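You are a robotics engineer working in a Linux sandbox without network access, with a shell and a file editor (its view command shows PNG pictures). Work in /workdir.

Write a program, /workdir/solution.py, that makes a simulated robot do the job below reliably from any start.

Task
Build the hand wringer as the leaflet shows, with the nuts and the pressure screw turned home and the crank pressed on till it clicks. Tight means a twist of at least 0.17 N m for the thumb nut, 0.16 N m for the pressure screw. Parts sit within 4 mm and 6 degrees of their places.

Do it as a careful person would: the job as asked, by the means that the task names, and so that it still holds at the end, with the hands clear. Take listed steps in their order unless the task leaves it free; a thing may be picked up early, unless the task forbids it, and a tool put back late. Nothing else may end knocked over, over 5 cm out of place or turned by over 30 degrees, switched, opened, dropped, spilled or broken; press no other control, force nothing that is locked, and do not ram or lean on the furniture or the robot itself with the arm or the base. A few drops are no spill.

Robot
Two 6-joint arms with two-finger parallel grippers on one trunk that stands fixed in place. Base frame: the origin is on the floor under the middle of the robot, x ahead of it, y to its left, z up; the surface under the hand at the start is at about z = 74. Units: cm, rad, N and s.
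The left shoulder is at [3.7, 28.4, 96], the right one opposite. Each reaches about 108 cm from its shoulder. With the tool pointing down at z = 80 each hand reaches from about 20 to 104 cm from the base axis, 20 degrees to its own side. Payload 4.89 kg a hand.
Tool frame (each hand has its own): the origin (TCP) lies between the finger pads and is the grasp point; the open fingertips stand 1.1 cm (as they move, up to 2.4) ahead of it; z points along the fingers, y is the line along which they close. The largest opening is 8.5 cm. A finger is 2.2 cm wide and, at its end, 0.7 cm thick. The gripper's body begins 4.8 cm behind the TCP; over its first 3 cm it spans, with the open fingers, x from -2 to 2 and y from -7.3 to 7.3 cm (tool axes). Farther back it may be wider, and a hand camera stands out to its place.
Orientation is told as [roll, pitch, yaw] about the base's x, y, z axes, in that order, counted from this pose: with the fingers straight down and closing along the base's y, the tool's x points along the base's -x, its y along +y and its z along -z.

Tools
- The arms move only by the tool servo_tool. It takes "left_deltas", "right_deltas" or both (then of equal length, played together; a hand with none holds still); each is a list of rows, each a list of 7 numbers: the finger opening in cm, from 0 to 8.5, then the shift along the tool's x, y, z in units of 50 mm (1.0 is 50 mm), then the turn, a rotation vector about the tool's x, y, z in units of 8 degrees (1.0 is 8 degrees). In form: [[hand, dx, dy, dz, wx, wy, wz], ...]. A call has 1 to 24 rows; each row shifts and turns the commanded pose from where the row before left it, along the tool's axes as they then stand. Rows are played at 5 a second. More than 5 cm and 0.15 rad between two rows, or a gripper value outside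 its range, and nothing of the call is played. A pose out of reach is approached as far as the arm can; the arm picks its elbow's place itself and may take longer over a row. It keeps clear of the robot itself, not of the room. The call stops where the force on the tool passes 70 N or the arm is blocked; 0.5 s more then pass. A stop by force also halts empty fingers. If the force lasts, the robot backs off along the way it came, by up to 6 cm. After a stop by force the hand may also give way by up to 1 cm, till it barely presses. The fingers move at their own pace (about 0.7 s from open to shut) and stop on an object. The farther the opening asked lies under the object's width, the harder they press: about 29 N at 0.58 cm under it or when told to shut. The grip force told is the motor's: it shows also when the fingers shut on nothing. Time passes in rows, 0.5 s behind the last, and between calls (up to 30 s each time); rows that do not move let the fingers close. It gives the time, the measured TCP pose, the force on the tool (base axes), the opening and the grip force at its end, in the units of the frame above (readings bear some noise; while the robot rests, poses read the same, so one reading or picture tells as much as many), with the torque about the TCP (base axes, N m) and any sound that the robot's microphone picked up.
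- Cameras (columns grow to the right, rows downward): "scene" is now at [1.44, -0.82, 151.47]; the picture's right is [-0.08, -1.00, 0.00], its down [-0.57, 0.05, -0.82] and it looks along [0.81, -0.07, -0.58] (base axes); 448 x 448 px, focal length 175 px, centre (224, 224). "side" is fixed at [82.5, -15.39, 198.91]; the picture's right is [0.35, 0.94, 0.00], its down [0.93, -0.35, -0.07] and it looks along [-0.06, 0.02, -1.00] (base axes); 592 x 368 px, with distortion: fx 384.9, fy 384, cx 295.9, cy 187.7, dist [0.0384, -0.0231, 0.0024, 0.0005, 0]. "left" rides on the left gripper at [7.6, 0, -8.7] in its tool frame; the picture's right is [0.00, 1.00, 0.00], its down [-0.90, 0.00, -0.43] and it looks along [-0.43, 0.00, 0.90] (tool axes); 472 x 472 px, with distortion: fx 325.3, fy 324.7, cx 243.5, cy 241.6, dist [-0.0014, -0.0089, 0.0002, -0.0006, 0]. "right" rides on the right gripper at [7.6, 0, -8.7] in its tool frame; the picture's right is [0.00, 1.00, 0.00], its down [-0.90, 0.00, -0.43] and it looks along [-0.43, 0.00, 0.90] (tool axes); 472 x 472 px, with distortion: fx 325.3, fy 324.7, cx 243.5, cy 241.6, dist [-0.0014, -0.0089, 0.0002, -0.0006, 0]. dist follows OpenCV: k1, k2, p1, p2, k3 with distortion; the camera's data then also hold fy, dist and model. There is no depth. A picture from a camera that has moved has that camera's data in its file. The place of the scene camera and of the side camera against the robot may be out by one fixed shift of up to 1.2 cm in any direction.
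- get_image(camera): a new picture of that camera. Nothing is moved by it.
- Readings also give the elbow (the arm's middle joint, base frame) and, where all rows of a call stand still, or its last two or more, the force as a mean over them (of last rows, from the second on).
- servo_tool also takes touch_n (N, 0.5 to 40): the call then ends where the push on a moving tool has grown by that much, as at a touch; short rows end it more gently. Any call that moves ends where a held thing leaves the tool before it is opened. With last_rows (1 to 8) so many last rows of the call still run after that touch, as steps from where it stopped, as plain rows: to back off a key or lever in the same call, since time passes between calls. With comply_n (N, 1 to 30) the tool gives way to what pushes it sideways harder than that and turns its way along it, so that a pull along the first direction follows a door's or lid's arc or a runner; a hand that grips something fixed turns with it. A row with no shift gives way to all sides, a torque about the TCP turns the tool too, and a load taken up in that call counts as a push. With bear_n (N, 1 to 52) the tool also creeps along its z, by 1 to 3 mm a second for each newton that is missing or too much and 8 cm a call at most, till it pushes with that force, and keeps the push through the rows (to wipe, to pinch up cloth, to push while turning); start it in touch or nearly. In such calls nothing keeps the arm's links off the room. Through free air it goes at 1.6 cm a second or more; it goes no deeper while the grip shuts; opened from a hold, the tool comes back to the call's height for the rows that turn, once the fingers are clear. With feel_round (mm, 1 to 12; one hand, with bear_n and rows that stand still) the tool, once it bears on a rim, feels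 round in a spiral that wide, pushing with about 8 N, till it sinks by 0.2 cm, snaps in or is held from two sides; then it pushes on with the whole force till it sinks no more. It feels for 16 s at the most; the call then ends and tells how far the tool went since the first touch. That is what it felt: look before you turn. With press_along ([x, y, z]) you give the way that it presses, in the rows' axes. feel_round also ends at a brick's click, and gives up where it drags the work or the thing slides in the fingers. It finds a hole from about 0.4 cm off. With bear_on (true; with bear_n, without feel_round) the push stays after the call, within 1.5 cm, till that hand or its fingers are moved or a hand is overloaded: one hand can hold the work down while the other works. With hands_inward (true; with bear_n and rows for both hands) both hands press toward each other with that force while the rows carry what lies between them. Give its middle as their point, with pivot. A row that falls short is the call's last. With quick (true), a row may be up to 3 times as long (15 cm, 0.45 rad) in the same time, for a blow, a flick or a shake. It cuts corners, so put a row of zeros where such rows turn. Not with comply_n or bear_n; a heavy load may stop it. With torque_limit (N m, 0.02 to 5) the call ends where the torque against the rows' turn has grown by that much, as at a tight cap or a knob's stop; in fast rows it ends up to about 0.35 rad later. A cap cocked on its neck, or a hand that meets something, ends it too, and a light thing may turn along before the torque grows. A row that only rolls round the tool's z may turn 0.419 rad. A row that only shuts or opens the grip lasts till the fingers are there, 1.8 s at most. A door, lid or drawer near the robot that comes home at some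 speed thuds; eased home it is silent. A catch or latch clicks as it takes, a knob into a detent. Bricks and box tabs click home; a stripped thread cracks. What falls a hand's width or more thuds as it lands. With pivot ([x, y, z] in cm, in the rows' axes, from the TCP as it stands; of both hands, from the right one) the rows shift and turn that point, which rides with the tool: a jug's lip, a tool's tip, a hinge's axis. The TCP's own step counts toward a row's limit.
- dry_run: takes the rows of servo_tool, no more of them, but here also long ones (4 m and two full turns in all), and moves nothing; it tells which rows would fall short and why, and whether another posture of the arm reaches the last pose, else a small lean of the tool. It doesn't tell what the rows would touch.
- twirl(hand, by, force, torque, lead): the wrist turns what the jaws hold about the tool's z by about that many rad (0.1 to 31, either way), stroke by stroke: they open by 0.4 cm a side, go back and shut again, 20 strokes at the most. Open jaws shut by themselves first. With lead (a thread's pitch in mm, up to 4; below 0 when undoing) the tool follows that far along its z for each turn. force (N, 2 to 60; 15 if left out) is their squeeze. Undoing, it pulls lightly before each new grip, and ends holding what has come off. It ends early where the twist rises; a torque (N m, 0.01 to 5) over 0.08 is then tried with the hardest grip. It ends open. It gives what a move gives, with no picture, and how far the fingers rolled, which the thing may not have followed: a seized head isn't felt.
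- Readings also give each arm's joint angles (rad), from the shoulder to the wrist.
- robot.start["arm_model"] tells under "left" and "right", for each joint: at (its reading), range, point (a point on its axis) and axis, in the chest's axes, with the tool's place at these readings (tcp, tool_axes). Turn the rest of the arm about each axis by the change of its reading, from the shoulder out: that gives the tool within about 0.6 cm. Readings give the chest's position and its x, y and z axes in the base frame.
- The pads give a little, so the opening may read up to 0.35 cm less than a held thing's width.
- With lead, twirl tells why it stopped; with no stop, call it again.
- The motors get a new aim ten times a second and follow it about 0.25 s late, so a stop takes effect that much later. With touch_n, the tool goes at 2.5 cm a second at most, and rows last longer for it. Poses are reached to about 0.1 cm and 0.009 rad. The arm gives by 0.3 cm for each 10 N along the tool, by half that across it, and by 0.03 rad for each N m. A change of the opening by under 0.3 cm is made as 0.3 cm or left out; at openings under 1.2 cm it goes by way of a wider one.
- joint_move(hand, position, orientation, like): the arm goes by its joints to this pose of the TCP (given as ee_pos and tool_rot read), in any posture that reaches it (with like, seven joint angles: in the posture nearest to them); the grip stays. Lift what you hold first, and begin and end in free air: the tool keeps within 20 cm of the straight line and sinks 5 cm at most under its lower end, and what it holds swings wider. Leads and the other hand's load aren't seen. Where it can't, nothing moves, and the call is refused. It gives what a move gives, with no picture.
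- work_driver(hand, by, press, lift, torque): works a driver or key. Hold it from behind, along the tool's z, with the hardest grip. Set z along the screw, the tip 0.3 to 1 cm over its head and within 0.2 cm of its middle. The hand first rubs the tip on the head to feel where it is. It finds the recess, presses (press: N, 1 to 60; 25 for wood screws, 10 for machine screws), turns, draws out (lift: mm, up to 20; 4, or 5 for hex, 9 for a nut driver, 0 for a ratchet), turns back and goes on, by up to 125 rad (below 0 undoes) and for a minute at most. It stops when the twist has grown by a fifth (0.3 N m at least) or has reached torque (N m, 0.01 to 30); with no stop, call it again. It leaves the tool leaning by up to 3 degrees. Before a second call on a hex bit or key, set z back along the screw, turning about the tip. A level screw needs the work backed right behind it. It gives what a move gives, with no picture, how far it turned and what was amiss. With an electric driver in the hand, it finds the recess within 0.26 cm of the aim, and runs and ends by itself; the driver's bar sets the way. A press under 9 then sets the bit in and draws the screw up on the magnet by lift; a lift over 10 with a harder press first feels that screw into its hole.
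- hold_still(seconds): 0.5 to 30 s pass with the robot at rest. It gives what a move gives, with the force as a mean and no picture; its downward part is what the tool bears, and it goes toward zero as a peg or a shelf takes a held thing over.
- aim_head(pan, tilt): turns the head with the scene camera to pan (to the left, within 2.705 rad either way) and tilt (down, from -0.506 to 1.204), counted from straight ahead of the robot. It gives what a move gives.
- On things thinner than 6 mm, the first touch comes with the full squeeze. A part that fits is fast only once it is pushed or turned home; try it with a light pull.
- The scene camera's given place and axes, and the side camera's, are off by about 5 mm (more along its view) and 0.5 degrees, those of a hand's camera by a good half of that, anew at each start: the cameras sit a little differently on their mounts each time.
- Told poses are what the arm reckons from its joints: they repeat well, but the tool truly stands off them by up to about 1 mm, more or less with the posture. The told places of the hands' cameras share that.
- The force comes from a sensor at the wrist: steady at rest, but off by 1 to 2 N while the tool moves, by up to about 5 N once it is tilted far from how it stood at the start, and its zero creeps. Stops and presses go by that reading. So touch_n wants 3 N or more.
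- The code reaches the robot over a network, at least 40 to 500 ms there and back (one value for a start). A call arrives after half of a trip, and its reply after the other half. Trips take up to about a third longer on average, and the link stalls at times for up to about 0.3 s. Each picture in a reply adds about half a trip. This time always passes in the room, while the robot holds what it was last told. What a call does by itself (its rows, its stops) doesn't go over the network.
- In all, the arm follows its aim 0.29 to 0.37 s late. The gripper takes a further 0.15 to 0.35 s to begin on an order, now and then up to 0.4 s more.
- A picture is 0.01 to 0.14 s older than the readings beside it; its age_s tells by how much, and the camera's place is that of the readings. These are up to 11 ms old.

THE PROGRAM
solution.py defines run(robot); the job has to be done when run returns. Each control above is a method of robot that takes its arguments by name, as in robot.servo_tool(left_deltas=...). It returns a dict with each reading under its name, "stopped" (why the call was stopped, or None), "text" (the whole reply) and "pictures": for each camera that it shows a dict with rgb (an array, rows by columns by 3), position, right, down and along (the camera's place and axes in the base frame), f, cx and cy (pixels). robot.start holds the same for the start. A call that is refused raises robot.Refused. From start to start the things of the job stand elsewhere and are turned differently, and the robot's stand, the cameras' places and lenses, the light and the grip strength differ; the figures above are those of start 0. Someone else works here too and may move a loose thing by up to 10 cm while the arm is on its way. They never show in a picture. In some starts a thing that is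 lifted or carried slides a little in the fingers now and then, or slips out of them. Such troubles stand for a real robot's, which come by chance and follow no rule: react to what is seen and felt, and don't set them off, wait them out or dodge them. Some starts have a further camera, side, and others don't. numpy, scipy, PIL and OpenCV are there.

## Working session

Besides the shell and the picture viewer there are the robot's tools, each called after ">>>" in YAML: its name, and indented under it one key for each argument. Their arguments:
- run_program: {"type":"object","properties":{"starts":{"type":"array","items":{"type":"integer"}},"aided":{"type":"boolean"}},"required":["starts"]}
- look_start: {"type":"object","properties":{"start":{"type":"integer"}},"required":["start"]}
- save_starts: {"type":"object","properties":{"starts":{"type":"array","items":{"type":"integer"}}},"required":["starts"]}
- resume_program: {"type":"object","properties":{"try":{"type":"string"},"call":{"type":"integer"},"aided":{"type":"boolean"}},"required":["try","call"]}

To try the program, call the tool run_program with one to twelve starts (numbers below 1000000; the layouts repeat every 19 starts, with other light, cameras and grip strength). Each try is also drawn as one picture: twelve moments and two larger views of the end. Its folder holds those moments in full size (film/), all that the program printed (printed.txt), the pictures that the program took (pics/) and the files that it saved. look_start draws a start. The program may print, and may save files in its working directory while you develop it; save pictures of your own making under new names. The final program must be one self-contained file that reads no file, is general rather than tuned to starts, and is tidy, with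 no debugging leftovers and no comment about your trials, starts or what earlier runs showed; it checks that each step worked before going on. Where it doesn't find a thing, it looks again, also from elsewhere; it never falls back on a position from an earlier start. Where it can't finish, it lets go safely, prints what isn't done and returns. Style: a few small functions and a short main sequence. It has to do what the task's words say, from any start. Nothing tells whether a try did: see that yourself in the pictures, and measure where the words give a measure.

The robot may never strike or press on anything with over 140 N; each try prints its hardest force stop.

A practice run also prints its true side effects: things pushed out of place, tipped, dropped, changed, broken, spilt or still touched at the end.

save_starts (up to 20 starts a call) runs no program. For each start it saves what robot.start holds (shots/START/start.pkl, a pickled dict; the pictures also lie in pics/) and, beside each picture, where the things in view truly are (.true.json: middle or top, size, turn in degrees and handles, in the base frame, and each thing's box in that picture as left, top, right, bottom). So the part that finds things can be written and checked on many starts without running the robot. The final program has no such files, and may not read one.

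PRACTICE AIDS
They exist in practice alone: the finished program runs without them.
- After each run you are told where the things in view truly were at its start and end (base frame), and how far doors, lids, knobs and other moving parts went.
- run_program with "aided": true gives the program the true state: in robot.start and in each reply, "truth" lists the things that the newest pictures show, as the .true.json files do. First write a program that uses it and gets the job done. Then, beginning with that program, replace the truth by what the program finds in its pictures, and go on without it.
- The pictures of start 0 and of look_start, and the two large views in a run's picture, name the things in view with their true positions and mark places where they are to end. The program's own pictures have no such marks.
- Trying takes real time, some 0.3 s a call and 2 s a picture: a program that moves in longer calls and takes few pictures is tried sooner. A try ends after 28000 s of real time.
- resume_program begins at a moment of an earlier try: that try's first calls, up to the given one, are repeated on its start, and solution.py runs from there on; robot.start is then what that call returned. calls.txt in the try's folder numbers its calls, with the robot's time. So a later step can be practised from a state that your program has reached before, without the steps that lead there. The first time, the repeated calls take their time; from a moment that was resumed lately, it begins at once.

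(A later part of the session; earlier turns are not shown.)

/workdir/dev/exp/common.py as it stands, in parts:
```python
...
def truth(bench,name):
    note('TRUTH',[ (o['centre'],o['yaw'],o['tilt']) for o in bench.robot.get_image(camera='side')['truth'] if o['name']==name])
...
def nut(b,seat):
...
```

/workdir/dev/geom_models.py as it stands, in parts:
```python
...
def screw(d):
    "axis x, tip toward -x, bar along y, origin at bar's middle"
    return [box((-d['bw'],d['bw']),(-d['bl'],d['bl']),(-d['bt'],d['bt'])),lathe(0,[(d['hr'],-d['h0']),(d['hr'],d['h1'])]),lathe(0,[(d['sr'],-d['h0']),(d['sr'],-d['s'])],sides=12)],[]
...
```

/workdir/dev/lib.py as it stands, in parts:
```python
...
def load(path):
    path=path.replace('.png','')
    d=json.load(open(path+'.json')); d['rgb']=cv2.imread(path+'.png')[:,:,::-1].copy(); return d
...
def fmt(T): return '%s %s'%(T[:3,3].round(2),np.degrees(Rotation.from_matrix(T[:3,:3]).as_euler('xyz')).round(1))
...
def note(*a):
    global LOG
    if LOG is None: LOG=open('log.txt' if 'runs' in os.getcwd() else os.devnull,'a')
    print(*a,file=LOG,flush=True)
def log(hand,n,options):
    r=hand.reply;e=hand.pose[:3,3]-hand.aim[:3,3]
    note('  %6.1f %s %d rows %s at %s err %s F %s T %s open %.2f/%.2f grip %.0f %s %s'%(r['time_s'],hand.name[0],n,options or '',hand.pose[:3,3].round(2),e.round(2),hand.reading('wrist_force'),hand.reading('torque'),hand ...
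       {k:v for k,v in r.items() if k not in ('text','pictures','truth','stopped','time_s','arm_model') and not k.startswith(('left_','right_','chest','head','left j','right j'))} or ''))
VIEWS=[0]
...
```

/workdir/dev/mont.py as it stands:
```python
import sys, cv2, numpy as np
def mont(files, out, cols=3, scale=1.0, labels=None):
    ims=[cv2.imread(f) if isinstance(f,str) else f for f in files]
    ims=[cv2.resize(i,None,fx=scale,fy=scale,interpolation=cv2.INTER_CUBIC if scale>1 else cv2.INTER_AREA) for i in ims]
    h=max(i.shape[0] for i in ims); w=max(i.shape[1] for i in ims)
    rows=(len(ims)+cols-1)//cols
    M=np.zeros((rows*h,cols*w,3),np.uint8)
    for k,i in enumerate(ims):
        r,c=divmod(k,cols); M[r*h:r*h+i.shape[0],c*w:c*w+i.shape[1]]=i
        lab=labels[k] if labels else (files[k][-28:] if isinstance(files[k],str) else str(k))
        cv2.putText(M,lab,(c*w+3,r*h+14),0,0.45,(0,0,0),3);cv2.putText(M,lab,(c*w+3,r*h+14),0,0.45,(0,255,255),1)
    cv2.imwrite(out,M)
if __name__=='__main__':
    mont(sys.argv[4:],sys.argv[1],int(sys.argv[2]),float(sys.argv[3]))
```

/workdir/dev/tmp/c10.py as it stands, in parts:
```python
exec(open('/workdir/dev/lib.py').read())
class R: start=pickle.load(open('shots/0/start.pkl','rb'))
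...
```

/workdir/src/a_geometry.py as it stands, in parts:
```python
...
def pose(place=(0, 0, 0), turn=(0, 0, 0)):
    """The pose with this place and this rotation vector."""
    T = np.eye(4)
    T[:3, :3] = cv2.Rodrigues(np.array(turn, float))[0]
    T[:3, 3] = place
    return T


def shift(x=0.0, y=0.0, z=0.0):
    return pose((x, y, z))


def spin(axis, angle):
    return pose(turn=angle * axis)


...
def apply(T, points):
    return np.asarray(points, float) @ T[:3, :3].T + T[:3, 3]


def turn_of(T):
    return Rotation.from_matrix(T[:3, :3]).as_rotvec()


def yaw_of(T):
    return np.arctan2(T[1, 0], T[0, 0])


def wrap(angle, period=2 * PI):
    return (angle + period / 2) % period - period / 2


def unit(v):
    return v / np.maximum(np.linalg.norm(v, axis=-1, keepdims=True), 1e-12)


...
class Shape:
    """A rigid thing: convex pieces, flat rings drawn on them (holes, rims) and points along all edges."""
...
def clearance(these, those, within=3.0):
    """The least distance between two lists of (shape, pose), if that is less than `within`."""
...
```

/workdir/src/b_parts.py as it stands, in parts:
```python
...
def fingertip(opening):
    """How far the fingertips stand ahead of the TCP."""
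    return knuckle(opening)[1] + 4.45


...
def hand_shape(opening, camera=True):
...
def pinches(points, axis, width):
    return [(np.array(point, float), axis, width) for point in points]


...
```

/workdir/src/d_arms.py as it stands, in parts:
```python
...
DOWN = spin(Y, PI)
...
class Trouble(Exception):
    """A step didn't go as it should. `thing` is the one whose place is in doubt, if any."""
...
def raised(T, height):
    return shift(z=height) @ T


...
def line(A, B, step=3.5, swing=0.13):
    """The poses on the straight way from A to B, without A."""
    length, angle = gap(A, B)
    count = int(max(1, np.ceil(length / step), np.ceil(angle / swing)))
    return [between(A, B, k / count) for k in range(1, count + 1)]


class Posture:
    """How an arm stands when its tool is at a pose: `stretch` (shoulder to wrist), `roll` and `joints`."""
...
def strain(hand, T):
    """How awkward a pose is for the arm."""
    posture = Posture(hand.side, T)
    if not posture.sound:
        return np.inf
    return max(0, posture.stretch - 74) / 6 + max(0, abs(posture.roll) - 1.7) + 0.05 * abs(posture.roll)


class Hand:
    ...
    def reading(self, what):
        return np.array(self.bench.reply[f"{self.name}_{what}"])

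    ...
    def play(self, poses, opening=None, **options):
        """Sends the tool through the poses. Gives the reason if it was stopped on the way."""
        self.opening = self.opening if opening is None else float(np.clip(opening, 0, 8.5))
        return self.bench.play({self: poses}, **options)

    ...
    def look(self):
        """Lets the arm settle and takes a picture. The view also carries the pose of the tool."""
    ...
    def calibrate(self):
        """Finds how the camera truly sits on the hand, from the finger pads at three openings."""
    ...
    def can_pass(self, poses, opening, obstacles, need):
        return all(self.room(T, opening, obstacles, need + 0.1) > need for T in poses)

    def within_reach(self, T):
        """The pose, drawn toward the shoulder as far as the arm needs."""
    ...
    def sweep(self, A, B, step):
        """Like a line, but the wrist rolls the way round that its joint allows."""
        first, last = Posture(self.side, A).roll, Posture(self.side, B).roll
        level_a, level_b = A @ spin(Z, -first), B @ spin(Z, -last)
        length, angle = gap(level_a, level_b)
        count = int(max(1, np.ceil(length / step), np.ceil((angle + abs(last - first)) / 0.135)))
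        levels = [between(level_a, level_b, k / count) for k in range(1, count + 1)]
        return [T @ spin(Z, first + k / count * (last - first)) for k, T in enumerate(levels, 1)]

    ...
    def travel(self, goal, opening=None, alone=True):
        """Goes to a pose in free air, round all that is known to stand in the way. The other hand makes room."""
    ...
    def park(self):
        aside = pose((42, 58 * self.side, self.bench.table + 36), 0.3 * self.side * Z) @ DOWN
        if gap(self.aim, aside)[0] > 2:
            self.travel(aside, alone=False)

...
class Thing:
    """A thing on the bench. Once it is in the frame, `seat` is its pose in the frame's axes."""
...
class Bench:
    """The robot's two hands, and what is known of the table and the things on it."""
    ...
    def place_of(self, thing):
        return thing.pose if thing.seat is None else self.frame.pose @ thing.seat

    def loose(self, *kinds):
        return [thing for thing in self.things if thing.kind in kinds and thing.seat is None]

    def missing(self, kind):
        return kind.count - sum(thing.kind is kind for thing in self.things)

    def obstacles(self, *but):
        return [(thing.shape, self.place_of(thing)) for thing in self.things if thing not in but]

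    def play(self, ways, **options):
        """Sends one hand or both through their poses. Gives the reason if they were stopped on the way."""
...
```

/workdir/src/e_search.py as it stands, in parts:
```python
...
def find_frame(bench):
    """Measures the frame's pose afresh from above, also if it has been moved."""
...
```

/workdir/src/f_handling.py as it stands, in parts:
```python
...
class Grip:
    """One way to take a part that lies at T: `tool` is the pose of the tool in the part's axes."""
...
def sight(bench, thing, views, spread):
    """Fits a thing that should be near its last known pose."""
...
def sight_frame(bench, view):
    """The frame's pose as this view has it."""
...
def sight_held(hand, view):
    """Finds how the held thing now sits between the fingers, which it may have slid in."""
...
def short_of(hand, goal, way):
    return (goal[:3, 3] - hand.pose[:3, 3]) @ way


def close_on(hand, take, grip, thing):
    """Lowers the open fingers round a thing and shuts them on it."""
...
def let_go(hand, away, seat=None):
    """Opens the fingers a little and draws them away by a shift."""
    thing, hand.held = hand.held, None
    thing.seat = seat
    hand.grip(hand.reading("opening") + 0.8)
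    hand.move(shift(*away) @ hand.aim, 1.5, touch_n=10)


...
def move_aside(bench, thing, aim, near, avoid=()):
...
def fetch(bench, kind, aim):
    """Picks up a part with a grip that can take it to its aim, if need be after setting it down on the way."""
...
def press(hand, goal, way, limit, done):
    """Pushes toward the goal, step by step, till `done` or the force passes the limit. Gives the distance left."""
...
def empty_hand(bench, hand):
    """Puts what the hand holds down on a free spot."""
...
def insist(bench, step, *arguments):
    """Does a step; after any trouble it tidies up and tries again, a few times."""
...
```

```bash
cd /workdir; cat > src/g_frame.py <<'E'


# ---------------------------------------------------------------- bringing the frame within easy reach

NUT_SEATS = [shift(11.2 * x, 2.45 * y, 20.4) for x, y in ((1, 1), (-1, -1), (-1, 1), (1, -1))]
WORK_ROOM = Shape([box((-15, 25), (-9.5, 9.5), (1.2, 20))], step=1.0)


def tipped_board(side, tilt):
    """The pose of a feed board on its pins while it is still tipped up about its outer edge."""
    return shift(0, 8.15 * side, 8.3) @ spin(X, -side * tilt) @ shift(y=-2.1 * side)


def handy(bench, F, fixtures):
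    """Whether the hands can do the steps that reach farthest with the frame at this pose."""
    places = [raised(seat, 5) for seat in NUT_SEATS] + [shift(z=27)]
    places += [shift(0, 2 * side, 4.5) @ tipped_board(side, 0.28) for side in (1, -1)]
    return clearance([(WORK_ROOM, F)], fixtures) > 0.1 and all(
        any(Posture(hand.side, T).stretch < 78 and hand.room(T, 5.0, fixtures) > 1.5
            for hand in bench.hands for T in (F @ place @ turn @ DOWN for turn in HALF_TURNS)) for place in places)


def plan_move(bench):
    """The nearest handy pose of the frame, the room needed to get there, and the parts that lie in that room."""
    start, parts, best = bench.frame.pose, bench.loose(*PARTS), None
    fixtures = bench.obstacles(bench.frame, *parts)
    spare = [min(1.0, clearance([(FRAME.shape, start)], [fixture]) - 0.2) for fixture in fixtures]
    for move in sorted(itertools.product(np.arange(0, -26, -2), np.arange(-10, 11, 2)), key=np.linalg.norm):
        F, length = shift(*move) @ start, np.linalg.norm(move)
        if (best is None or length < best[0]) and handy(bench, F, fixtures):
            swept = [(FRAME.shape, T) for T in line(start, F, 1.5)]
            if all(clearance(swept, [fixture], 1.0) >= need for fixture, need in zip(fixtures, spare)):
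                blocking = [part for part in parts if length and (clearance(swept, [(part.shape, part.pose)]) < 1.0
                                                                  or clearance(swept[-1:], [(part.shape, part.pose)]) < 2.0)]
                if best is None or length + 5 * len(blocking) < best[0]:
                    best = length + 5 * len(blocking), F, swept + [(WORK_ROOM, F)], blocking
    if best is None:
        raise Trouble("there is no place on the table where the frame is within reach")
    return best[1:]


def frame_grips(bench, F):
    """For each hand a grip on one of the frame's two nearest brackets that also serves at the pose F."""
    start, found = bench.frame.pose, {}
    nearest = sorted(FRAME.pinches, key=lambda pinch: apply(start, pinch[0])[0])[:2]
    others = bench.obstacles(bench.frame)
    for hand, pinch in zip(bench.hands, sorted(nearest, key=lambda pinch: -apply(start, pinch[0])[1])):
        options = [Grip(hand, start, pinch, flip, lean) for flip in (1, -1) for lean in LEANS]
        options = [grip for grip in options if all(
            hand.can_pass([raised(T @ grip.tool, height) for height in (0, 2, 5)], grip.wide, others + [(FRAME.shape, T)], 0.2)
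            for T in (start, F))]
        found[hand] = sorted(options, key=lambda grip: abs(grip.lean) + sum(strain(hand, T @ grip.tool) for T in (start, F)))
    for pair in itertools.product(*found.values()):
        bodies = [[(hand_shape(grip.wide), start @ grip.tool)] for grip in pair]
        if clearance(*bodies) > 2 and all(grip.hand.room(start @ grip.tool, grip.wide, body) > 1
                                          for grip, body in zip(pair, bodies[::-1])):
            return pair
    raise Trouble("the two hands can't get hold of the frame")


def wheel_frame(bench, F):
    """Lifts the frame's near side a little with both hands, draws it to the pose F and lets it down."""
    frame, pair = bench.frame, frame_grips(bench, F)
    for grip in pair:
        grip.hand.travel(raised(frame.pose @ grip.tool, 5), 5.0, alone=grip is pair[0])
    takes = [sight_frame(bench, grip.hand.look()) @ grip.tool for grip in pair]
    try:
        for grip, take in zip(pair, takes):
            close_on(grip.hand, take, grip, frame)
        near = (pair[0].pinch[0] + pair[1].pinch[0]) * (0.5, 0.5, 0)
        edge = -FRAME.shape.high * np.sign(near) * (13.5 / 13.5, 7 / 8.3, 0)
        tipped = pose(edge, unit(np.cross(near, Z)) * 0.8 / np.linalg.norm(near - edge)) @ shift(*-edge)
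        stops = [frame.pose, frame.pose @ tipped, F @ tipped, F]
        holds = {grip.hand: inv(frame.pose) @ grip.hand.aim for grip in pair}
        for A, B in zip(stops, stops[1:]):
            if bench.play({hand: [T @ hold for T in line(A, B, 0.4)] for hand, hold in holds.items()}):
                raise Trouble("the frame met something on its way", frame)
            frame.pose = B
    finally:
        for grip in pair:
            grip.hand.grip(grip.wide)
        bench.play({hand: [raised(hand.aim, height) for height in (1, 2, 3, 4, 5)] for hand in bench.hands})


def place_frame(bench):
    """Sees to it that the frame stands where the hands can do all steps, moving parts out of its way first."""
    for _ in range(len(PARTS)):
        F, room, blocking = plan_move(bench)
        note("frame plan", fmt(bench.frame.pose), "->", fmt(F), [t.kind.name for t in blocking])  # dev
        if gap(F, bench.frame.pose)[0] < 1:
            return
        for part in blocking:
            move_aside(bench, part, Aim([part.pose], 4 * Z), part.pose[:2, 3], room)
        wheel_frame(bench, F)
        find_frame(bench)
    raise Trouble("the frame doesn't stay where it is put")
E
cat > src/h_steps.py <<'E'


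# ---------------------------------------------------------------- the steps of the leaflet

SLOT_MOUTH, SCREW_START, NUT_START = 18.58, 20.2, 21.0
SEATED = 0.1, 0.1, 0.25, 0.02, 0.02, 0.02


def line_up(bench, hand, seat, back):
    """Holds the part off its seat by a shift, looks at both, and gives the tool's pose that seats it."""
    hand.travel(shift(*back) @ bench.frame.pose @ seat @ inv(hand.hold))
    view = hand.look()
    sight_held(hand, view)
    return sight_frame(bench, view) @ seat @ inv(hand.hold)


def bring(bench, kind, seat, entry, slack=0.3, **limits):
    """Fetches a part and lowers it onto its seat. Gives the hand, which still holds it, and the part's pose there."""
    hand, goal = fetch(bench, kind, Aim([bench.frame.pose @ seat @ turn for turn in kind.alike], entry * Z, **limits))
    seat = inv(bench.frame.pose) @ goal
    for aside, force in (0, 10), (0, 20), (0.2, 10), (-0.2, 10), (0.35, 20), (-0.35, 20):
        target = line_up(bench, hand, seat, (entry + 1.5) * Z)
        target = shift(*aside * unit(np.cross(target[:3, 1], Z))) @ target
        hand.move(raised(target, entry), 1.5)
        hand.move(raised(target, 0.6), 0.3, touch_n=4) or hand.move(raised(target, -0.3), 0.12, touch_n=4)
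        left = short_of(hand, target, -Z)
        if left > slack:
            left = press(hand, target, -Z, force, lambda left, headway, force: left < slack / 2)
            hand.move(hand.pose)
        note("brought", kind.name, aside, round(left, 2))  # dev
        if left < slack:
            return hand, seat
        hand.move(raised(target, entry), 1.0, touch_n=30)
    raise Trouble(f"the {kind.name} doesn't go in")


def confirm(bench, hand, thing):
    """Looks whether a part sits on its seat. If it is seen to sit wrong, it counts as loose again."""
    hand.move(raised(hand.aim, 2), opening=None)
    hand.travel(hand.aim, 8.5) if hand.room(hand.aim, 8.5, bench.obstacles()) > 0.3 else None
    view = hand.look()
    sight_frame(bench, view)
    fit = sight(bench, thing, [view], SEATED)
    if fit.score > 0.3 and (np.linalg.norm(fit.step[:3]) > 0.45 or np.linalg.norm(fit.step[3:5]) > 0.09):
        thing.pose, thing.seat = fit.pose, None
        raise Trouble(f"the {thing.kind.name} doesn't sit right")


def fit_part(bench, kind, seat, entry):
    if not bench.part_at(kind, seat):
        hand, seat = bring(bench, kind, seat, entry)
        let_go(hand, (entry + 1) * Z, seat)
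        confirm(bench, hand, bench.part_at(kind, seat))


def start_bearing(bench, kind, seat):
    """Sets a bearing into its slot, as far as it slides freely while the hand has room."""
    hand, mouth = bring(bench, kind, raised(seat, SLOT_MOUTH - seat[2, 3]), 2.2, 0.35)
    others = bench.obstacles(hand.held)
    way = list(itertools.takewhile(lambda T: clearance([(hand_shape(hand.width + 0.8), T)], others) > 0.05,
                                   line(hand.aim, raised(hand.aim, seat[2, 3] - SLOT_MOUTH), 0.25)))
    idle = hand.reading("wrist_force")
    note("bearing force at mouth", idle, len(way))  # dev
    top = hand.pose[2, 3]
    if way:
        hand.play(way, touch_n=5)
    let_go(hand, (top - hand.pose[2, 3] + 3) * Z, raised(mouth, hand.pose[2, 3] - top))


def poke(point, yaw, lean, opening):
    """The pose of a leaning tool whose lowest fingertip edge is at the point."""
    return pose(point, yaw * Z) @ spin(Y, lean) @ DOWN @ shift(1.1 * np.sign(lean), 0, -fingertip(opening))


def push_bearing(bench, thing, seat):
    """Pushes a bearing down its slot with the fingertips, one finger on either side of a post."""
    opening, drop, others = 2.2, thing.seat[2, 3] - seat[2, 3], bench.obstacles(thing)
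    floor = thing.shape.high[2] - 0.6 * (thing.kind is not TOP)
    options = []
    for hand, yaw, lean in itertools.product(bench.hands, (PI / 2, -PI / 2), (1.0, -1.0, 1.12, -1.12)):
        tool = seat @ poke((0, -0.2 * np.sign(yaw * lean), floor), yaw, lean, opening)
        way = [raised(bench.frame.pose @ tool, height) for height in np.linspace(0, drop + 4, 8)]
        if hand.can_pass(way, opening, others, 0.0):
            options.append((strain(hand, way[0]) + strain(hand, way[-1]) + abs(lean) + 0.01 * gap(hand.aim, way[-1])[0], hand, tool))
    if not options:
        raise Trouble(f"no hand can get at the {thing.kind.name}")
    _, hand, tool = min(options, key=lambda option: option[0])
    clear = 23.0 - seat[2, 3] - floor
    hand.travel(raised(bench.frame.pose @ tool, max(drop + 1.5, clear)), opening)
    target = sight_frame(bench, hand.look()) @ tool
    hand.move(raised(target, drop + 0.6), 0.5, touch_n=5)
    left = press(hand, target, -Z, 60, bottomed)
    thing.seat = raised(seat, left * (left > 0.4))
    hand.move(raised(hand.pose, 2), 1.0)
    sight(bench, thing, [hand.look()], SEATED)  # dev
    truth(bench, thing)  # dev
    hand.move(raised(target, max(drop + 1.5, clear)), 1.5, touch_n=10)
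    if abs(left) > 0.4:
        raise Trouble(f"the {thing.kind.name} doesn't come to rest where it should")


def fit_bearing(bench, kind, seat):
    if not bench.part_at(kind, seat):
        start_bearing(bench, kind, seat)
    push_bearing(bench, bench.part_at(kind, seat), seat)


def twirl_nut(bench, hand, by):
    """Turns the nut under the hand till it is tight or has turned that far. Gives how far, and whether it is tight."""
    axis, rolled = hand.aim, 0.0
    while rolled < abs(by) - 1:
        left = min(31.0, abs(by) - rolled)
        bench.reply = bench.robot.twirl(hand=hand.name, by=left * np.sign(by), lead=float(np.sign(by)), torque=0.25)
        rolled, stopped = rolled + abs(bench.reply["fingers rolled"]), bench.reply["stopped"]
        hand.aim, hand.opening = hand.pose, float(hand.reading("opening"))
        note("twirl", stopped, round(rolled, 1), bench.reply["time_s"], (hand.pose[:3, 3] - axis[:3, 3]).round(2), bench.reply.get("heard"))  # dev
        if stopped or abs(bench.reply["fingers rolled"]) < 0.5:
            return rolled, "twist" in str(stopped)
        hand.move(pose((*axis[:2, 3], hand.aim[2, 3]), (yaw_of(hand.aim) - yaw_of(axis)) * Z) @ pose(turn=turn_of(axis)))
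    return rolled, False


def fit_nut(bench, seat):
    hand, start = bring(bench, NUT, raised(seat, NUT_START - seat[2, 3]), 2.2, 0.35, tilt=0.1)
    nut, hand.held = hand.held, None
    rolled, tight = twirl_nut(bench, hand, 70)
    nut.seat = raised(start, seat[2, 3] - NUT_START)
    hand.move(raised(hand.aim, 3), 1.0)
    if not tight or rolled < 25:
        nut.pose, nut.seat = bench.frame.pose @ start, None
        raise Trouble("the thumb nut didn't run home")
    confirm(bench, hand, nut)


def stand_screw(bench, seat):
    """Stands the pressure screw in the bridge's hole."""
    hand, start = bring(bench, SCREW, raised(seat, SCREW_START - seat[2, 3]), 2.0, 0.5)
    let_go(hand, -4 * hand.aim[:3, 2], raised(start, -0.25))


def tighten_screw(bench, screw, seat):
    """Turns the screw by the ends of its bar, half a turn at a time, till it is tight."""
    def take(hand, yaw):
        bar = apply(bench.frame.pose, (0, 0, screw.seat[2, 3] + 5.21))
        return pose(bar, (yaw + PI / 2) * Z) @ DOWN @ shift(z=0.6 - fingertip(5.2))

    def first_grip(hands):
        yaw = yaw_of(bench.place_of(screw))
        options = [(hand, take(hand, yaw + turn)) for hand in hands for turn in (0, PI)]
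        return min((o for o in options if Posture(o[0].side, o[1]).roll < FULL_ROLL - PI - 0.05 + PI * 0),
                   key=lambda o: Posture(o[0].side, o[1]).stretch)
E
```

```text
(no output)
```

```bash
cd /workdir; python3 - <<'E'
import re
p='src/g_frame.py';s=open(p).read()
s=s.replace('''def handy(bench, F, fixtures):
    """Whether the hands can do the steps that reach farthest with the frame at this pose."""''','''def handy(bench, F, fixtures, margin):
    """Whether the hands can do the steps that reach farthest with the frame at this pose."""''')
s=s.replace('''    return clearance([(WORK_ROOM, F)], fixtures) > 0.1 and all(
        any(Posture(hand.side, T).stretch < 78 and hand.room(T, 5.0, fixtures) > 1.5
''','''    return clearance([(WORK_ROOM, F)], fixtures) > margin - 0.5 and all(
        any(Posture(hand.side, T).stretch < 78.7 - margin and hand.room(T, 5.0, fixtures) > 1 + margin
''')
s=s.replace("handy(bench, F, fixtures):\n            swept","handy(bench, F, fixtures, min(length, 1.2)):\n            swept")
s=s.replace("edge = -FRAME.shape.high * np.sign(near) * (13.5 / 13.5, 7 / 8.3, 0)","edge = -np.sign(near) * (13.0, 6.5, 0)")
s=s.replace("raised(frame.pose @ grip.tool, 5), 5.0, alone","raised(frame.pose @ grip.tool, 5), grip.wide, alone")
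open(p,'w').write(s)

p='src/d_arms.py';s=open(p).read()
s=s.replace('''    def missing(self, kind):''','''    def part_at(self, kind, seat):
        """The part of this kind that has been put on or over the seat, if any."""
        return next((thing for thing in self.things if thing.kind is kind and thing.seat is not None
                     and np.linalg.norm((thing.seat - seat)[:2, 3]) < 2), None)

    def missing(self, kind):''')
s=s.replace('''        count = int(max(1, np.ceil(length / step), np.ceil((angle + abs(last - first)) / 0.135)))
''','''        count = int(np.ceil(max(1, length / step, (A[2, 3] - B[2, 3]) / 1.6, (angle + abs(last - first)) / 0.135)))
''')
s=s.replace('''"""Like a line, but the wrist rolls the way round that its joint allows."""''','''"""Like a line, but slow downward, and the wrist rolls the way round that its joint allows."""''')
open(p,'w').write(s)

p='dev/lib.py';s=open(p).read()
s=s.replace("r=hand.reply;","r=hand.bench.reply;")
s+='''
def truth(bench,thing=None):
    "dev: true place of a seated thing in the true frame's axes"
    if 'truth' not in bench.robot.start: return
    seen=bench.reply.get('truth') or []
    note('TRUTH',[(o['name'],o['centre'],o['yaw'],o['tilt']) for o in seen if thing is None or o['name'] in (thing.kind.name,'wringer frame')])
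def save(bench,tag):
    d=dict(things=[(t.kind.name,t.pose,t.seat) for t in bench.things],mounts=[h.mount for h in bench.hands],told=[h.told_mount for h in bench.hands],wood=bench.wood,rim=bench.rim,
           hands=[(h.aim,h.opening) for h in bench.hands],time=bench.reply['time_s'],views=VIEWS[0])
    if 'runs' in os.getcwd(): pickle.dump(d,open('state_%s.pk'%tag,'wb'))
    note('=== saved',tag,'time',bench.reply['time_s'])
def restore(robot,path):
    d=pickle.load(open(path,'rb'));K={k.name:k for k in globals().values() if isinstance(k,Kind)}
    robot.start.setdefault('pictures',{})
    for h in ('left','right'):
        if h not in robot.start['pictures']: robot.start['pictures'][h]=robot.get_image(camera=h)['pictures'][h]
    b=Bench(robot)
    for n,T,s in d['things']:
        b.things.append(Thing(K[n],T));b.things[-1].seat=s
    b.frame=b.loose(FRAME)[0];b.wood,b.rim=d['wood'],d['rim']
    for h,m,t,(aim,o) in zip(b.hands,d['mounts'],d['told'],d['hands']):
        h.mount,h.told_mount,h.opening=m,t,o
    return b
'''
open(p,'w').write(s)
E
cat > src/h_steps.py <<'E'


# ---------------------------------------------------------------- the steps of the leaflet

SLOT_MOUTH, SCREW_START, NUT_START = 18.58, 20.2, 21.0
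SCREW_PITCH, TIGHT = 0.4, 0.25
SEATED = 0.1, 0.1, 0.25, 0.02, 0.02, 0.02
STANDING = 0.15, 0.15, 0.25, 0.05, 0.05, 0.2


def line_up(bench, hand, seat, back):
    """Holds the part off its seat by a shift, looks at both, and gives the tool's pose that seats it."""
    hand.travel(shift(*back) @ bench.frame.pose @ seat @ inv(hand.hold))
    view = hand.look()
    sight_held(hand, view)
    return sight_frame(bench, view) @ seat @ inv(hand.hold)


def bring(bench, kind, seats, entry, slack=0.3, hover=1.5 * Z, **limits):
    """Fetches a part and lowers it onto one of the seats. Gives the hand, which still holds it, and that seat."""
    goals = [bench.frame.pose @ seat @ turn for seat in seats for turn in kind.alike]
    back = inv(bench.frame.pose)
    hand, goal = fetch(bench, kind, Aim(goals, entry * Z, **limits))
    for aside, force in (0, 10), (0, 20), (0.2, 10), (-0.2, 10), (0.35, 20), (-0.35, 20):
        target = line_up(bench, hand, back @ goal, entry * Z + hover)
        target = shift(*aside * unit(np.cross(target[:3, 1], Z))) @ target
        hand.move(raised(target, entry), 1.0)
        hand.move(raised(target, 0.6), 0.3, touch_n=4) or hand.move(raised(target, -0.3), 0.12, touch_n=4)
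        left = short_of(hand, target, -Z)
        if left > slack:
            left = press(hand, target, -Z, force, lambda left, *_: left < slack / 2)
            hand.move(hand.pose)
        note("brought", kind.name, aside, round(left, 2))  # dev
        if left < slack:
            return hand, back @ goal
        hand.move(raised(target, entry), 1.0)
    raise Trouble(f"the {kind.name} doesn't go in")


def confirm(bench, hand, thing):
    """Looks whether a part sits on its seat. If it is seen to sit wrong, it counts as loose again."""
    view = hand.look()
    sight_frame(bench, view)
    fit = sight(bench, thing, [view], SEATED)
    truth(bench, thing)  # dev
    if fit.score > 0.3 and (np.linalg.norm(fit.step[:3]) > 0.45 or np.linalg.norm(fit.step[3:5]) > 0.09):
        thing.pose, thing.seat = fit.pose, None
        raise Trouble(f"the {thing.kind.name} doesn't sit right")


def fit_part(bench, kind, seat, entry):
    if not bench.part_at(kind, seat):
        hand, seat = bring(bench, kind, [seat], entry, offset=4)
        let_go(hand, (entry + 1) * Z, seat)
        confirm(bench, hand, bench.part_at(kind, seat))


def start_bearing(bench, kind, seat):
    """Sets a bearing into its slot, as far as it slides freely while the hand has room."""
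    hand, mouth = bring(bench, kind, [raised(seat, SLOT_MOUTH - seat[2, 3])], 2.2, 0.35)
    others, fingers, top = bench.obstacles(hand.held), hand_shape(hand.width + 0.8), hand.pose[2, 3]
    way = list(itertools.takewhile(lambda T: clearance([(fingers, T)], others) > 0.05,
                                   line(hand.aim, raised(hand.aim, seat[2, 3] - SLOT_MOUTH), 0.2)))
    if way and not bench.reply["stopped"]:
        hand.play(way, touch_n=4)
    sunk = top - hand.pose[2, 3]
    note("bearing sank", round(sunk, 2), len(way))  # dev
    let_go(hand, (sunk + 3) * Z, raised(mouth, -sunk))


def poke(point, yaw, lean, opening):
    """The pose of a leaning tool whose lowest fingertip edge is at the point."""
    return pose(point, yaw * Z) @ spin(Y, lean) @ DOWN @ shift(1.1 * np.sign(lean), 0, -fingertip(opening))


def push_bearing(bench, thing, seat):
    """Pushes a bearing down its slot with the fingertips, one finger on either side of a post."""
    opening, floor = 2.2, thing.shape.high[2] - 0.6 * (thing.kind is not TOP)
    drop, others, options = thing.seat[2, 3] - seat[2, 3], bench.obstacles(thing), []
    above = max(drop + 1.5, 22.5 - seat[2, 3] - floor)
    for hand, yaw, lean in itertools.product(bench.hands, (PI / 2, -PI / 2), (1.0, -1.0, 1.12, -1.12)):
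        tool = seat @ poke((0, -0.2 * np.sign(yaw * lean), floor), yaw, lean, opening)
        way = [raised(bench.frame.pose @ tool, height) for height in np.linspace(0, above, 8)]
        if hand.can_pass(way, opening, others, 0.0):
            cost = abs(lean) + strain(hand, way[0]) + strain(hand, way[-1]) + 0.01 * gap(hand.aim, way[-1])[0]
            options.append((cost, hand, tool))
    if not options:
        raise Trouble(f"no hand can get at the {thing.kind.name}")
    _, hand, tool = min(options, key=lambda option: option[0])
    note("poke", hand.name, fmt(tool), len(options))  # dev
    hand.travel(raised(bench.frame.pose @ tool, above), opening)
    target = sight_frame(bench, hand.look()) @ tool
    hand.move(raised(target, drop + 0.6), 0.5, touch_n=5)
    left = press(hand, target, -Z, 60, bottomed)
    thing.seat = raised(seat, left * (left > 0.4))
    hand.move(raised(hand.pose, 2), 1.0)
    sight(bench, thing, [hand.look()], SEATED)  # dev
    truth(bench, thing)  # dev
    hand.move(raised(target, above), 1.5)
    if abs(left) > 0.4:
        raise Trouble(f"the {thing.kind.name} doesn't come to rest where it should")


def fit_bearing(bench, kind, seat):
    if not bench.part_at(kind, seat):
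        start_bearing(bench, kind, seat)
    push_bearing(bench, bench.part_at(kind, seat), seat)


def twirl_nut(bench, hand, by):
    """Turns the nut between the fingers by up to that angle. Gives how far it went, and whether it got tight."""
    axis, rolled = hand.aim, 0.0
    while rolled < abs(by) - 1:
        bench.reply = bench.robot.twirl(hand=hand.name, by=float(np.sign(by) * min(31, abs(by) - rolled)),
                                        lead=float(np.sign(by)), torque=TIGHT)
        more, stopped = abs(bench.reply["fingers rolled"]), bench.reply["stopped"]
        hand.aim, hand.opening, rolled = hand.pose, float(hand.reading("opening")), rolled + more
        note("twirl", stopped, round(rolled, 1), bench.reply["time_s"], (hand.pose[:3, 3] - axis[:3, 3]).round(2), bench.reply.get("heard"))  # dev
        if stopped or more < 0.5:
            return rolled, "twist" in str(stopped)
        hand.move(pose((*axis[:2, 3], hand.aim[2, 3]), (yaw_of(hand.aim) - yaw_of(axis)) * Z) @ pose(turn=turn_of(axis)))
    return rolled, False


def fit_nut(bench, seat):
    if bench.part_at(NUT, seat):
        return
    hand, start = bring(bench, NUT, [raised(seat, NUT_START - seat[2, 3])], 2.2, 0.35, tilt=0.1)
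    nut, hand.held = hand.held, None
    rolled, tight = twirl_nut(bench, hand, 70)
    if not tight or rolled < 25:
        twirl_nut(bench, hand, -rolled - 2)
        hand.held = nut
        hand.gripped = hand.grip(NUT.pinches[0][2] - 1.0)
        hand.move(raised(hand.aim, 3), 0.5)
        raise Trouble("the thumb nut didn't run home")
    nut.seat = raised(start, seat[2, 3] - NUT_START)
    hand.move(raised(hand.aim, 3), 1.0)
    confirm(bench, hand, nut)


def over_bar(bench, hand, screw):
    """The tool's pose that takes the standing screw by the ends of its bar, with the wrist rolled well back."""
    T = bench.place_of(screw) @ pose(5.21 * Z, PI / 2 * Z) @ DOWN @ shift(z=0.6 - fingertip(5.2))
    roll = Posture(hand.side, T).roll
    return T @ spin(Z, wrap(roll + 0.35, PI) - 0.35 - roll)


def wind(hand, angle, step, **options):
    """Rolls the tool clockwise by the angle and follows the screw's thread."""
    angles = np.linspace(0, angle, 2 + int(angle / step))[1:]
    return hand.play([hand.aim @ pose(SCREW_PITCH * a / (2 * PI) * Z, a * Z) for a in angles] + [], **options)


def screw_stroke(bench, hand, screw, slowly):
    """Gives the screw up to half a turn. Tells whether it is tight."""
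    take = over_bar(bench, hand, screw)
    back = Posture(hand.side, take).roll - Posture(hand.side, hand.aim).roll
    hand.play(line(hand.aim, hand.aim @ spin(Z, back / 2), swing=0.4) + line(hand.aim @ spin(Z, back / 2), hand.aim @ spin(Z, back), swing=0.4))
    hand.move(take, 0.5, touch_n=6)
    idle, first, tight = hand.reading("torque")[2], Posture(hand.side, hand.aim).roll, False
    if abs(hand.grip(4.0) - 5.2) > 0.4:
        hand.grip(6.6)
        raise Trouble("the fingers missed the bar of the pressure screw")
    if wind(hand, 1.3 - first, 0.05 if slowly else 0.13, torque_limit=0.1):
        for _ in range(15):
            wind(hand, 0.025, 0.01)
            tight = hand.reading("torque")[2] - idle > TIGHT
            if tight:
                break
    turned = Posture(hand.side, hand.pose).roll - first
    screw.seat = screw.seat @ pose(-SCREW_PITCH * turned / (2 * PI) * Z, -turned * Z)
    hand.grip(6.5)
    return tight


def fit_screw(bench, seat):
    """Stands the pressure screw in the bridge's hole and turns it home by its bar."""
    if not bench.part_at(SCREW, seat):
        hand, start = bring(bench, SCREW, [raised(seat, SCREW_START - seat[2, 3])], 2.0, 0.5)
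        let_go(hand, -4 * hand.aim[:3, 2], raised(start, -0.25))
    screw = bench.part_at(SCREW, seat)
    hand = min(bench.hands, key=lambda hand: strain(hand, raised(over_bar(bench, hand, screw), 3)))
    hand.travel(raised(over_bar(bench, hand, screw), 3), 6.6)
    view = hand.look()
    sight_frame(bench, view)
    fit = sight(bench, screw, [view], STANDING)
    if fit.score < 0.2:
        screw.pose, screw.seat = bench.place_of(screw), None
        raise Trouble("the pressure screw doesn't stand in its hole", screw)
    screw.seat = pose(screw.seat[:3, 3], yaw_of(inv(bench.frame.pose) @ fit.pose) * Z)
    tight = any(screw_stroke(bench, hand, screw, screw.seat[2, 3] < seat[2, 3] + 0.6) for _ in range(14))
    hand.move(raised(hand.aim, 3), 1.0)
    note("screw", tight, fmt(screw.seat))  # dev
    screw.seat[2, 3] = seat[2, 3]
    if not tight:
        raise Trouble("the pressure screw doesn't get tight")
    confirm(bench, hand, screw)


def fit_board(bench, side):
    """Hooks a feed board over its pins, tipped so that the hand clears the rollers, and lets it down."""
    seat = shift(0, 6.2 * side, 8.25)
    if not bench.part_at(BOARD, seat):
        hand, _ = bring(bench, BOARD, [tipped_board(side, tilt) for tilt in (0.24, 0.28, 0.32)], 1.8, 0.35,
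                        hover=2 * side * bench.frame.pose[:3, 1] + 1.2 * Z, offset=4)
        let_go(hand, -4 * hand.aim[:3, 2], seat)
        confirm(bench, hand, bench.part_at(BOARD, seat))


def press_crank(bench, hand, seat):
    """Pushes the held crank onto the shaft. Tells whether it clicked."""
    out = bench.frame.pose[:3, 0]
    for aside in np.array([(0, 0), (0, 0), (0.2, 0), (-0.2, 0), (0, 0.2), (0, -0.2)]):
        target = line_up(bench, hand, shift(0, *aside) @ seat, 3 * out)
        hand.move(shift(*2.4 * out) @ target, 1.0)
        hand.move(shift(*0.6 * out) @ target, 0.15, touch_n=4)
        if press(hand, target, -out, 14, lambda left, *_: left < 1.0) < 1.0:
            press(hand, target, -out, 50, lambda *_: "snap" in str(bench.reply.get("heard")))
        clicked = "snap" in str(bench.reply.get("heard"))
        hand.move(hand.pose)
        if clicked:
            return True
        hand.move(shift(*3 * out) @ target, 0.4, touch_n=15)
    return False


def fit_crank(bench, seat):
    """Presses the crank on till it clicks, and lets it hang."""
    if bench.part_at(CRANK, seat):
        return
    F = bench.frame.pose
    hand, goal = fetch(bench, CRANK, Aim([F @ seat @ turn for turn in CRANK.alike], 3 * F[:3, 0]))
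    if not press_crank(bench, hand, inv(F) @ goal):
        raise Trouble("the crank doesn't click onto the shaft")
    crank, others = hand.held, bench.obstacles(hand.held)
    hanging = bench.frame.pose @ seat
    hanging[:3, 3] = crank.pose[:3, 3]
    way = [T @ inv(hand.hold) for T in line(crank.pose, hanging, swing=0.04)]
    way = list(itertools.takewhile(lambda T: hand.room(T, 2.0, []) > 0 and clearance([(hand_shape(2.0), T)], others) > 0.2, way))
    if way:
        hand.play(way, touch_n=8)
    note("crank released at", fmt(inv(bench.frame.pose) @ crank.pose))  # dev
    let_go(hand, -5 * hand.aim[:3, 2], seat)
    sight(bench, crank, [hand.look()], (0.1, 0.1, 0.1, 0.1, 0.1, 0.02))  # dev
    truth(bench)  # dev
E
cat > src/i_main.py <<'E'


# ---------------------------------------------------------------- the job

def get_ready(bench):
    """Lifts the hands clear of the table, parks them and calibrates their cameras."""
    for hand in bench.hands:
        hand.move(hand.within_reach(raised(hand.aim, max(0, bench.table + 38 - hand.aim[2, 3]))))
        hand.park()
        if not hand.calibrate():
            raise Trouble(f"the {hand.name} camera doesn't make out its fingers")


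def clear_hands(bench):
    for hand in bench.hands:
        hand.aim = hand.pose
        if hand.held:
            empty_hand(bench, hand)
    for hand in sorted(bench.hands, key=lambda hand: abs(hand.aim[1, 3])):
        hand.park()


STEPS = [
    ("checking the cameras", get_ready),
    ("finding the parts", survey),
    ("finding the frame's front", find_front),
    ("setting the frame within reach", place_frame),
    ("drip pan", fit_part, PAN, shift(z=1.55), 3.0),
    *[("bronze bearing", fit_bearing, BRONZE, shift(x, 0, 7.0)) for x in (11.2, -11.2)],
    ("drive roller", fit_part, DRIVE_ROLLER, shift(z=8.8), 12.5),
    *[("middle bearing", fit_bearing, MIDDLE, shift(x, 0, 8.85)) for x in (11.2, -11.2)],
    ("top roller", fit_part, TOP_ROLLER, shift(z=12.65), 9.0),
    *[("top bearing", fit_bearing, TOP, shift(x, 0, 12.7)) for x in (11.2, -11.2)],
    ("leaf spring", fit_part, SPRING, shift(z=14.45), 7.5),
    ("thrust cup", fit_part, CUP, shift(z=17.05), 1.5),
    ("bridge", fit_part, BRIDGE, shift(z=19.2), 3.3),
    *[("thumb nut", fit_nut, seat) for seat in NUT_SEATS],
    ("pressure screw", fit_screw, shift(z=18.43)),
    *[("feed board", fit_board, side) for side in (1, -1)],
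    ("crank", fit_crank, shift(15.35, 0, 8.8)),
]


def run(robot):
    bench, done = Bench(robot), 0
    try:
        for _, step, *arguments in STEPS:
            insist(bench, step, *arguments)
            done += 1
            save(bench, done)  # dev
        print("The wringer is built.")
    except Trouble:
        print("Not done: " + ", ".join(name for name, *_ in STEPS[done:]) + ".")
    with contextlib.suppress(Trouble):
        insist(bench, clear_hands)
E
cat > dev/build.py <<'E'
"build.py final | dev [first last [state]]"
import sys,glob,re
if sys.argv[1]=='final':
    text=''.join(open(f).read() for f in sorted(glob.glob('/workdir/src/*.py')))
    text=''.join(l for l in text.splitlines(True) if not l.rstrip().endswith('# dev'))
    open('/workdir/solution.py','w').write(text);compile(text,'solution.py','exec');print(len(text.splitlines()),'lines')
else:
    # self-contained snapshot, so that src may be edited while it runs
    text=''.join(open(f).read() for f in sorted(glob.glob('/workdir/src/*.py')))
    lib=open('/workdir/dev/lib.py').read()
    lib=''.join(l for l in lib.splitlines(True) if not l.startswith('for _f in'))
    first,last=(int(a) for a in (sys.argv[2:4] or (0,99)))
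    state=sys.argv[4] if len(sys.argv)>4 else None
    text+='\n'+lib+f'''
def run(robot):
    import traceback
    bench={'restore(robot,%r)'%state if state else 'Bench(robot)'}
    done={first}
    try:
        for _,step,*arguments in STEPS[{first}:{last}]:
            note('=====',done,_,'cpu',round(time.process_time()))
            insist(bench,step,*arguments);done+=1;save(bench,done)
        if {last}>50: insist(bench,clear_hands)
    except Trouble: print('NOT DONE',STEPS[done][0])
    except Exception: traceback.print_exc(file=sys.stdout);note(traceback.format_exc())
    print('steps',done,'time',bench.reply['time_s'],'cpu',round(time.process_time()))
'''
    open('/workdir/solution.py','w').write(text);compile(text,'solution.py','exec')
E
python3 dev/build.py dev 0 3; python3 -c "
exec(open('solution.py').read()); print(len(STEPS))"; cat shots/0/pics/*side.true.json | head -c 900
```

```text
24
{"time_s": 0.0, "things": [{"name": "wringer frame", "centre": [87.9, -12.1, 84.9], "size": [27.0, 16.6, 21.8], "yaw": -91.0, "tilt": 0, "foot_top_z": [74.0, 95.8], "box": [264, 184, 360, 264]}, {"name": "drip pan", "centre": [71.1, -41.9, 74.9], "size": [17.0, 5.6, 1.8], "yaw": 5.0, "tilt": 0, "foot_top_z": [74.0, 75.8], "box": [190, 185, 224, 233]}, {"name": "bronze bearing", "centre": [73.0, -7.0, 74.9], "size": [2.9, 4.2, 1.8], "yaw": -173.0, "tilt": 0, "foot_top_z": [74.0, 75.8], "box": [302, 167, 317, 180]}, {"name": "bronze bearing", "centre": [65.8, -24.2, 74.9], "size": [2.9, 4.2, 1.8], "yaw": -106.0, "tilt": 0, "foot_top_z": [74.0, 75.8], "box": [246, 164, 257, 179]}, {"name": "middle bearing", "centre": [61.4, -5.5, 75.9], "size": [2.9, 4.2, 3.8], "yaw": -72.0, "tilt": 0, "foot_top_z": [74.0, 77.8], "box": [293, 129, 310, 147]}, {"name": "middle bearing", "centre":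 [61.9, 2.1,
```

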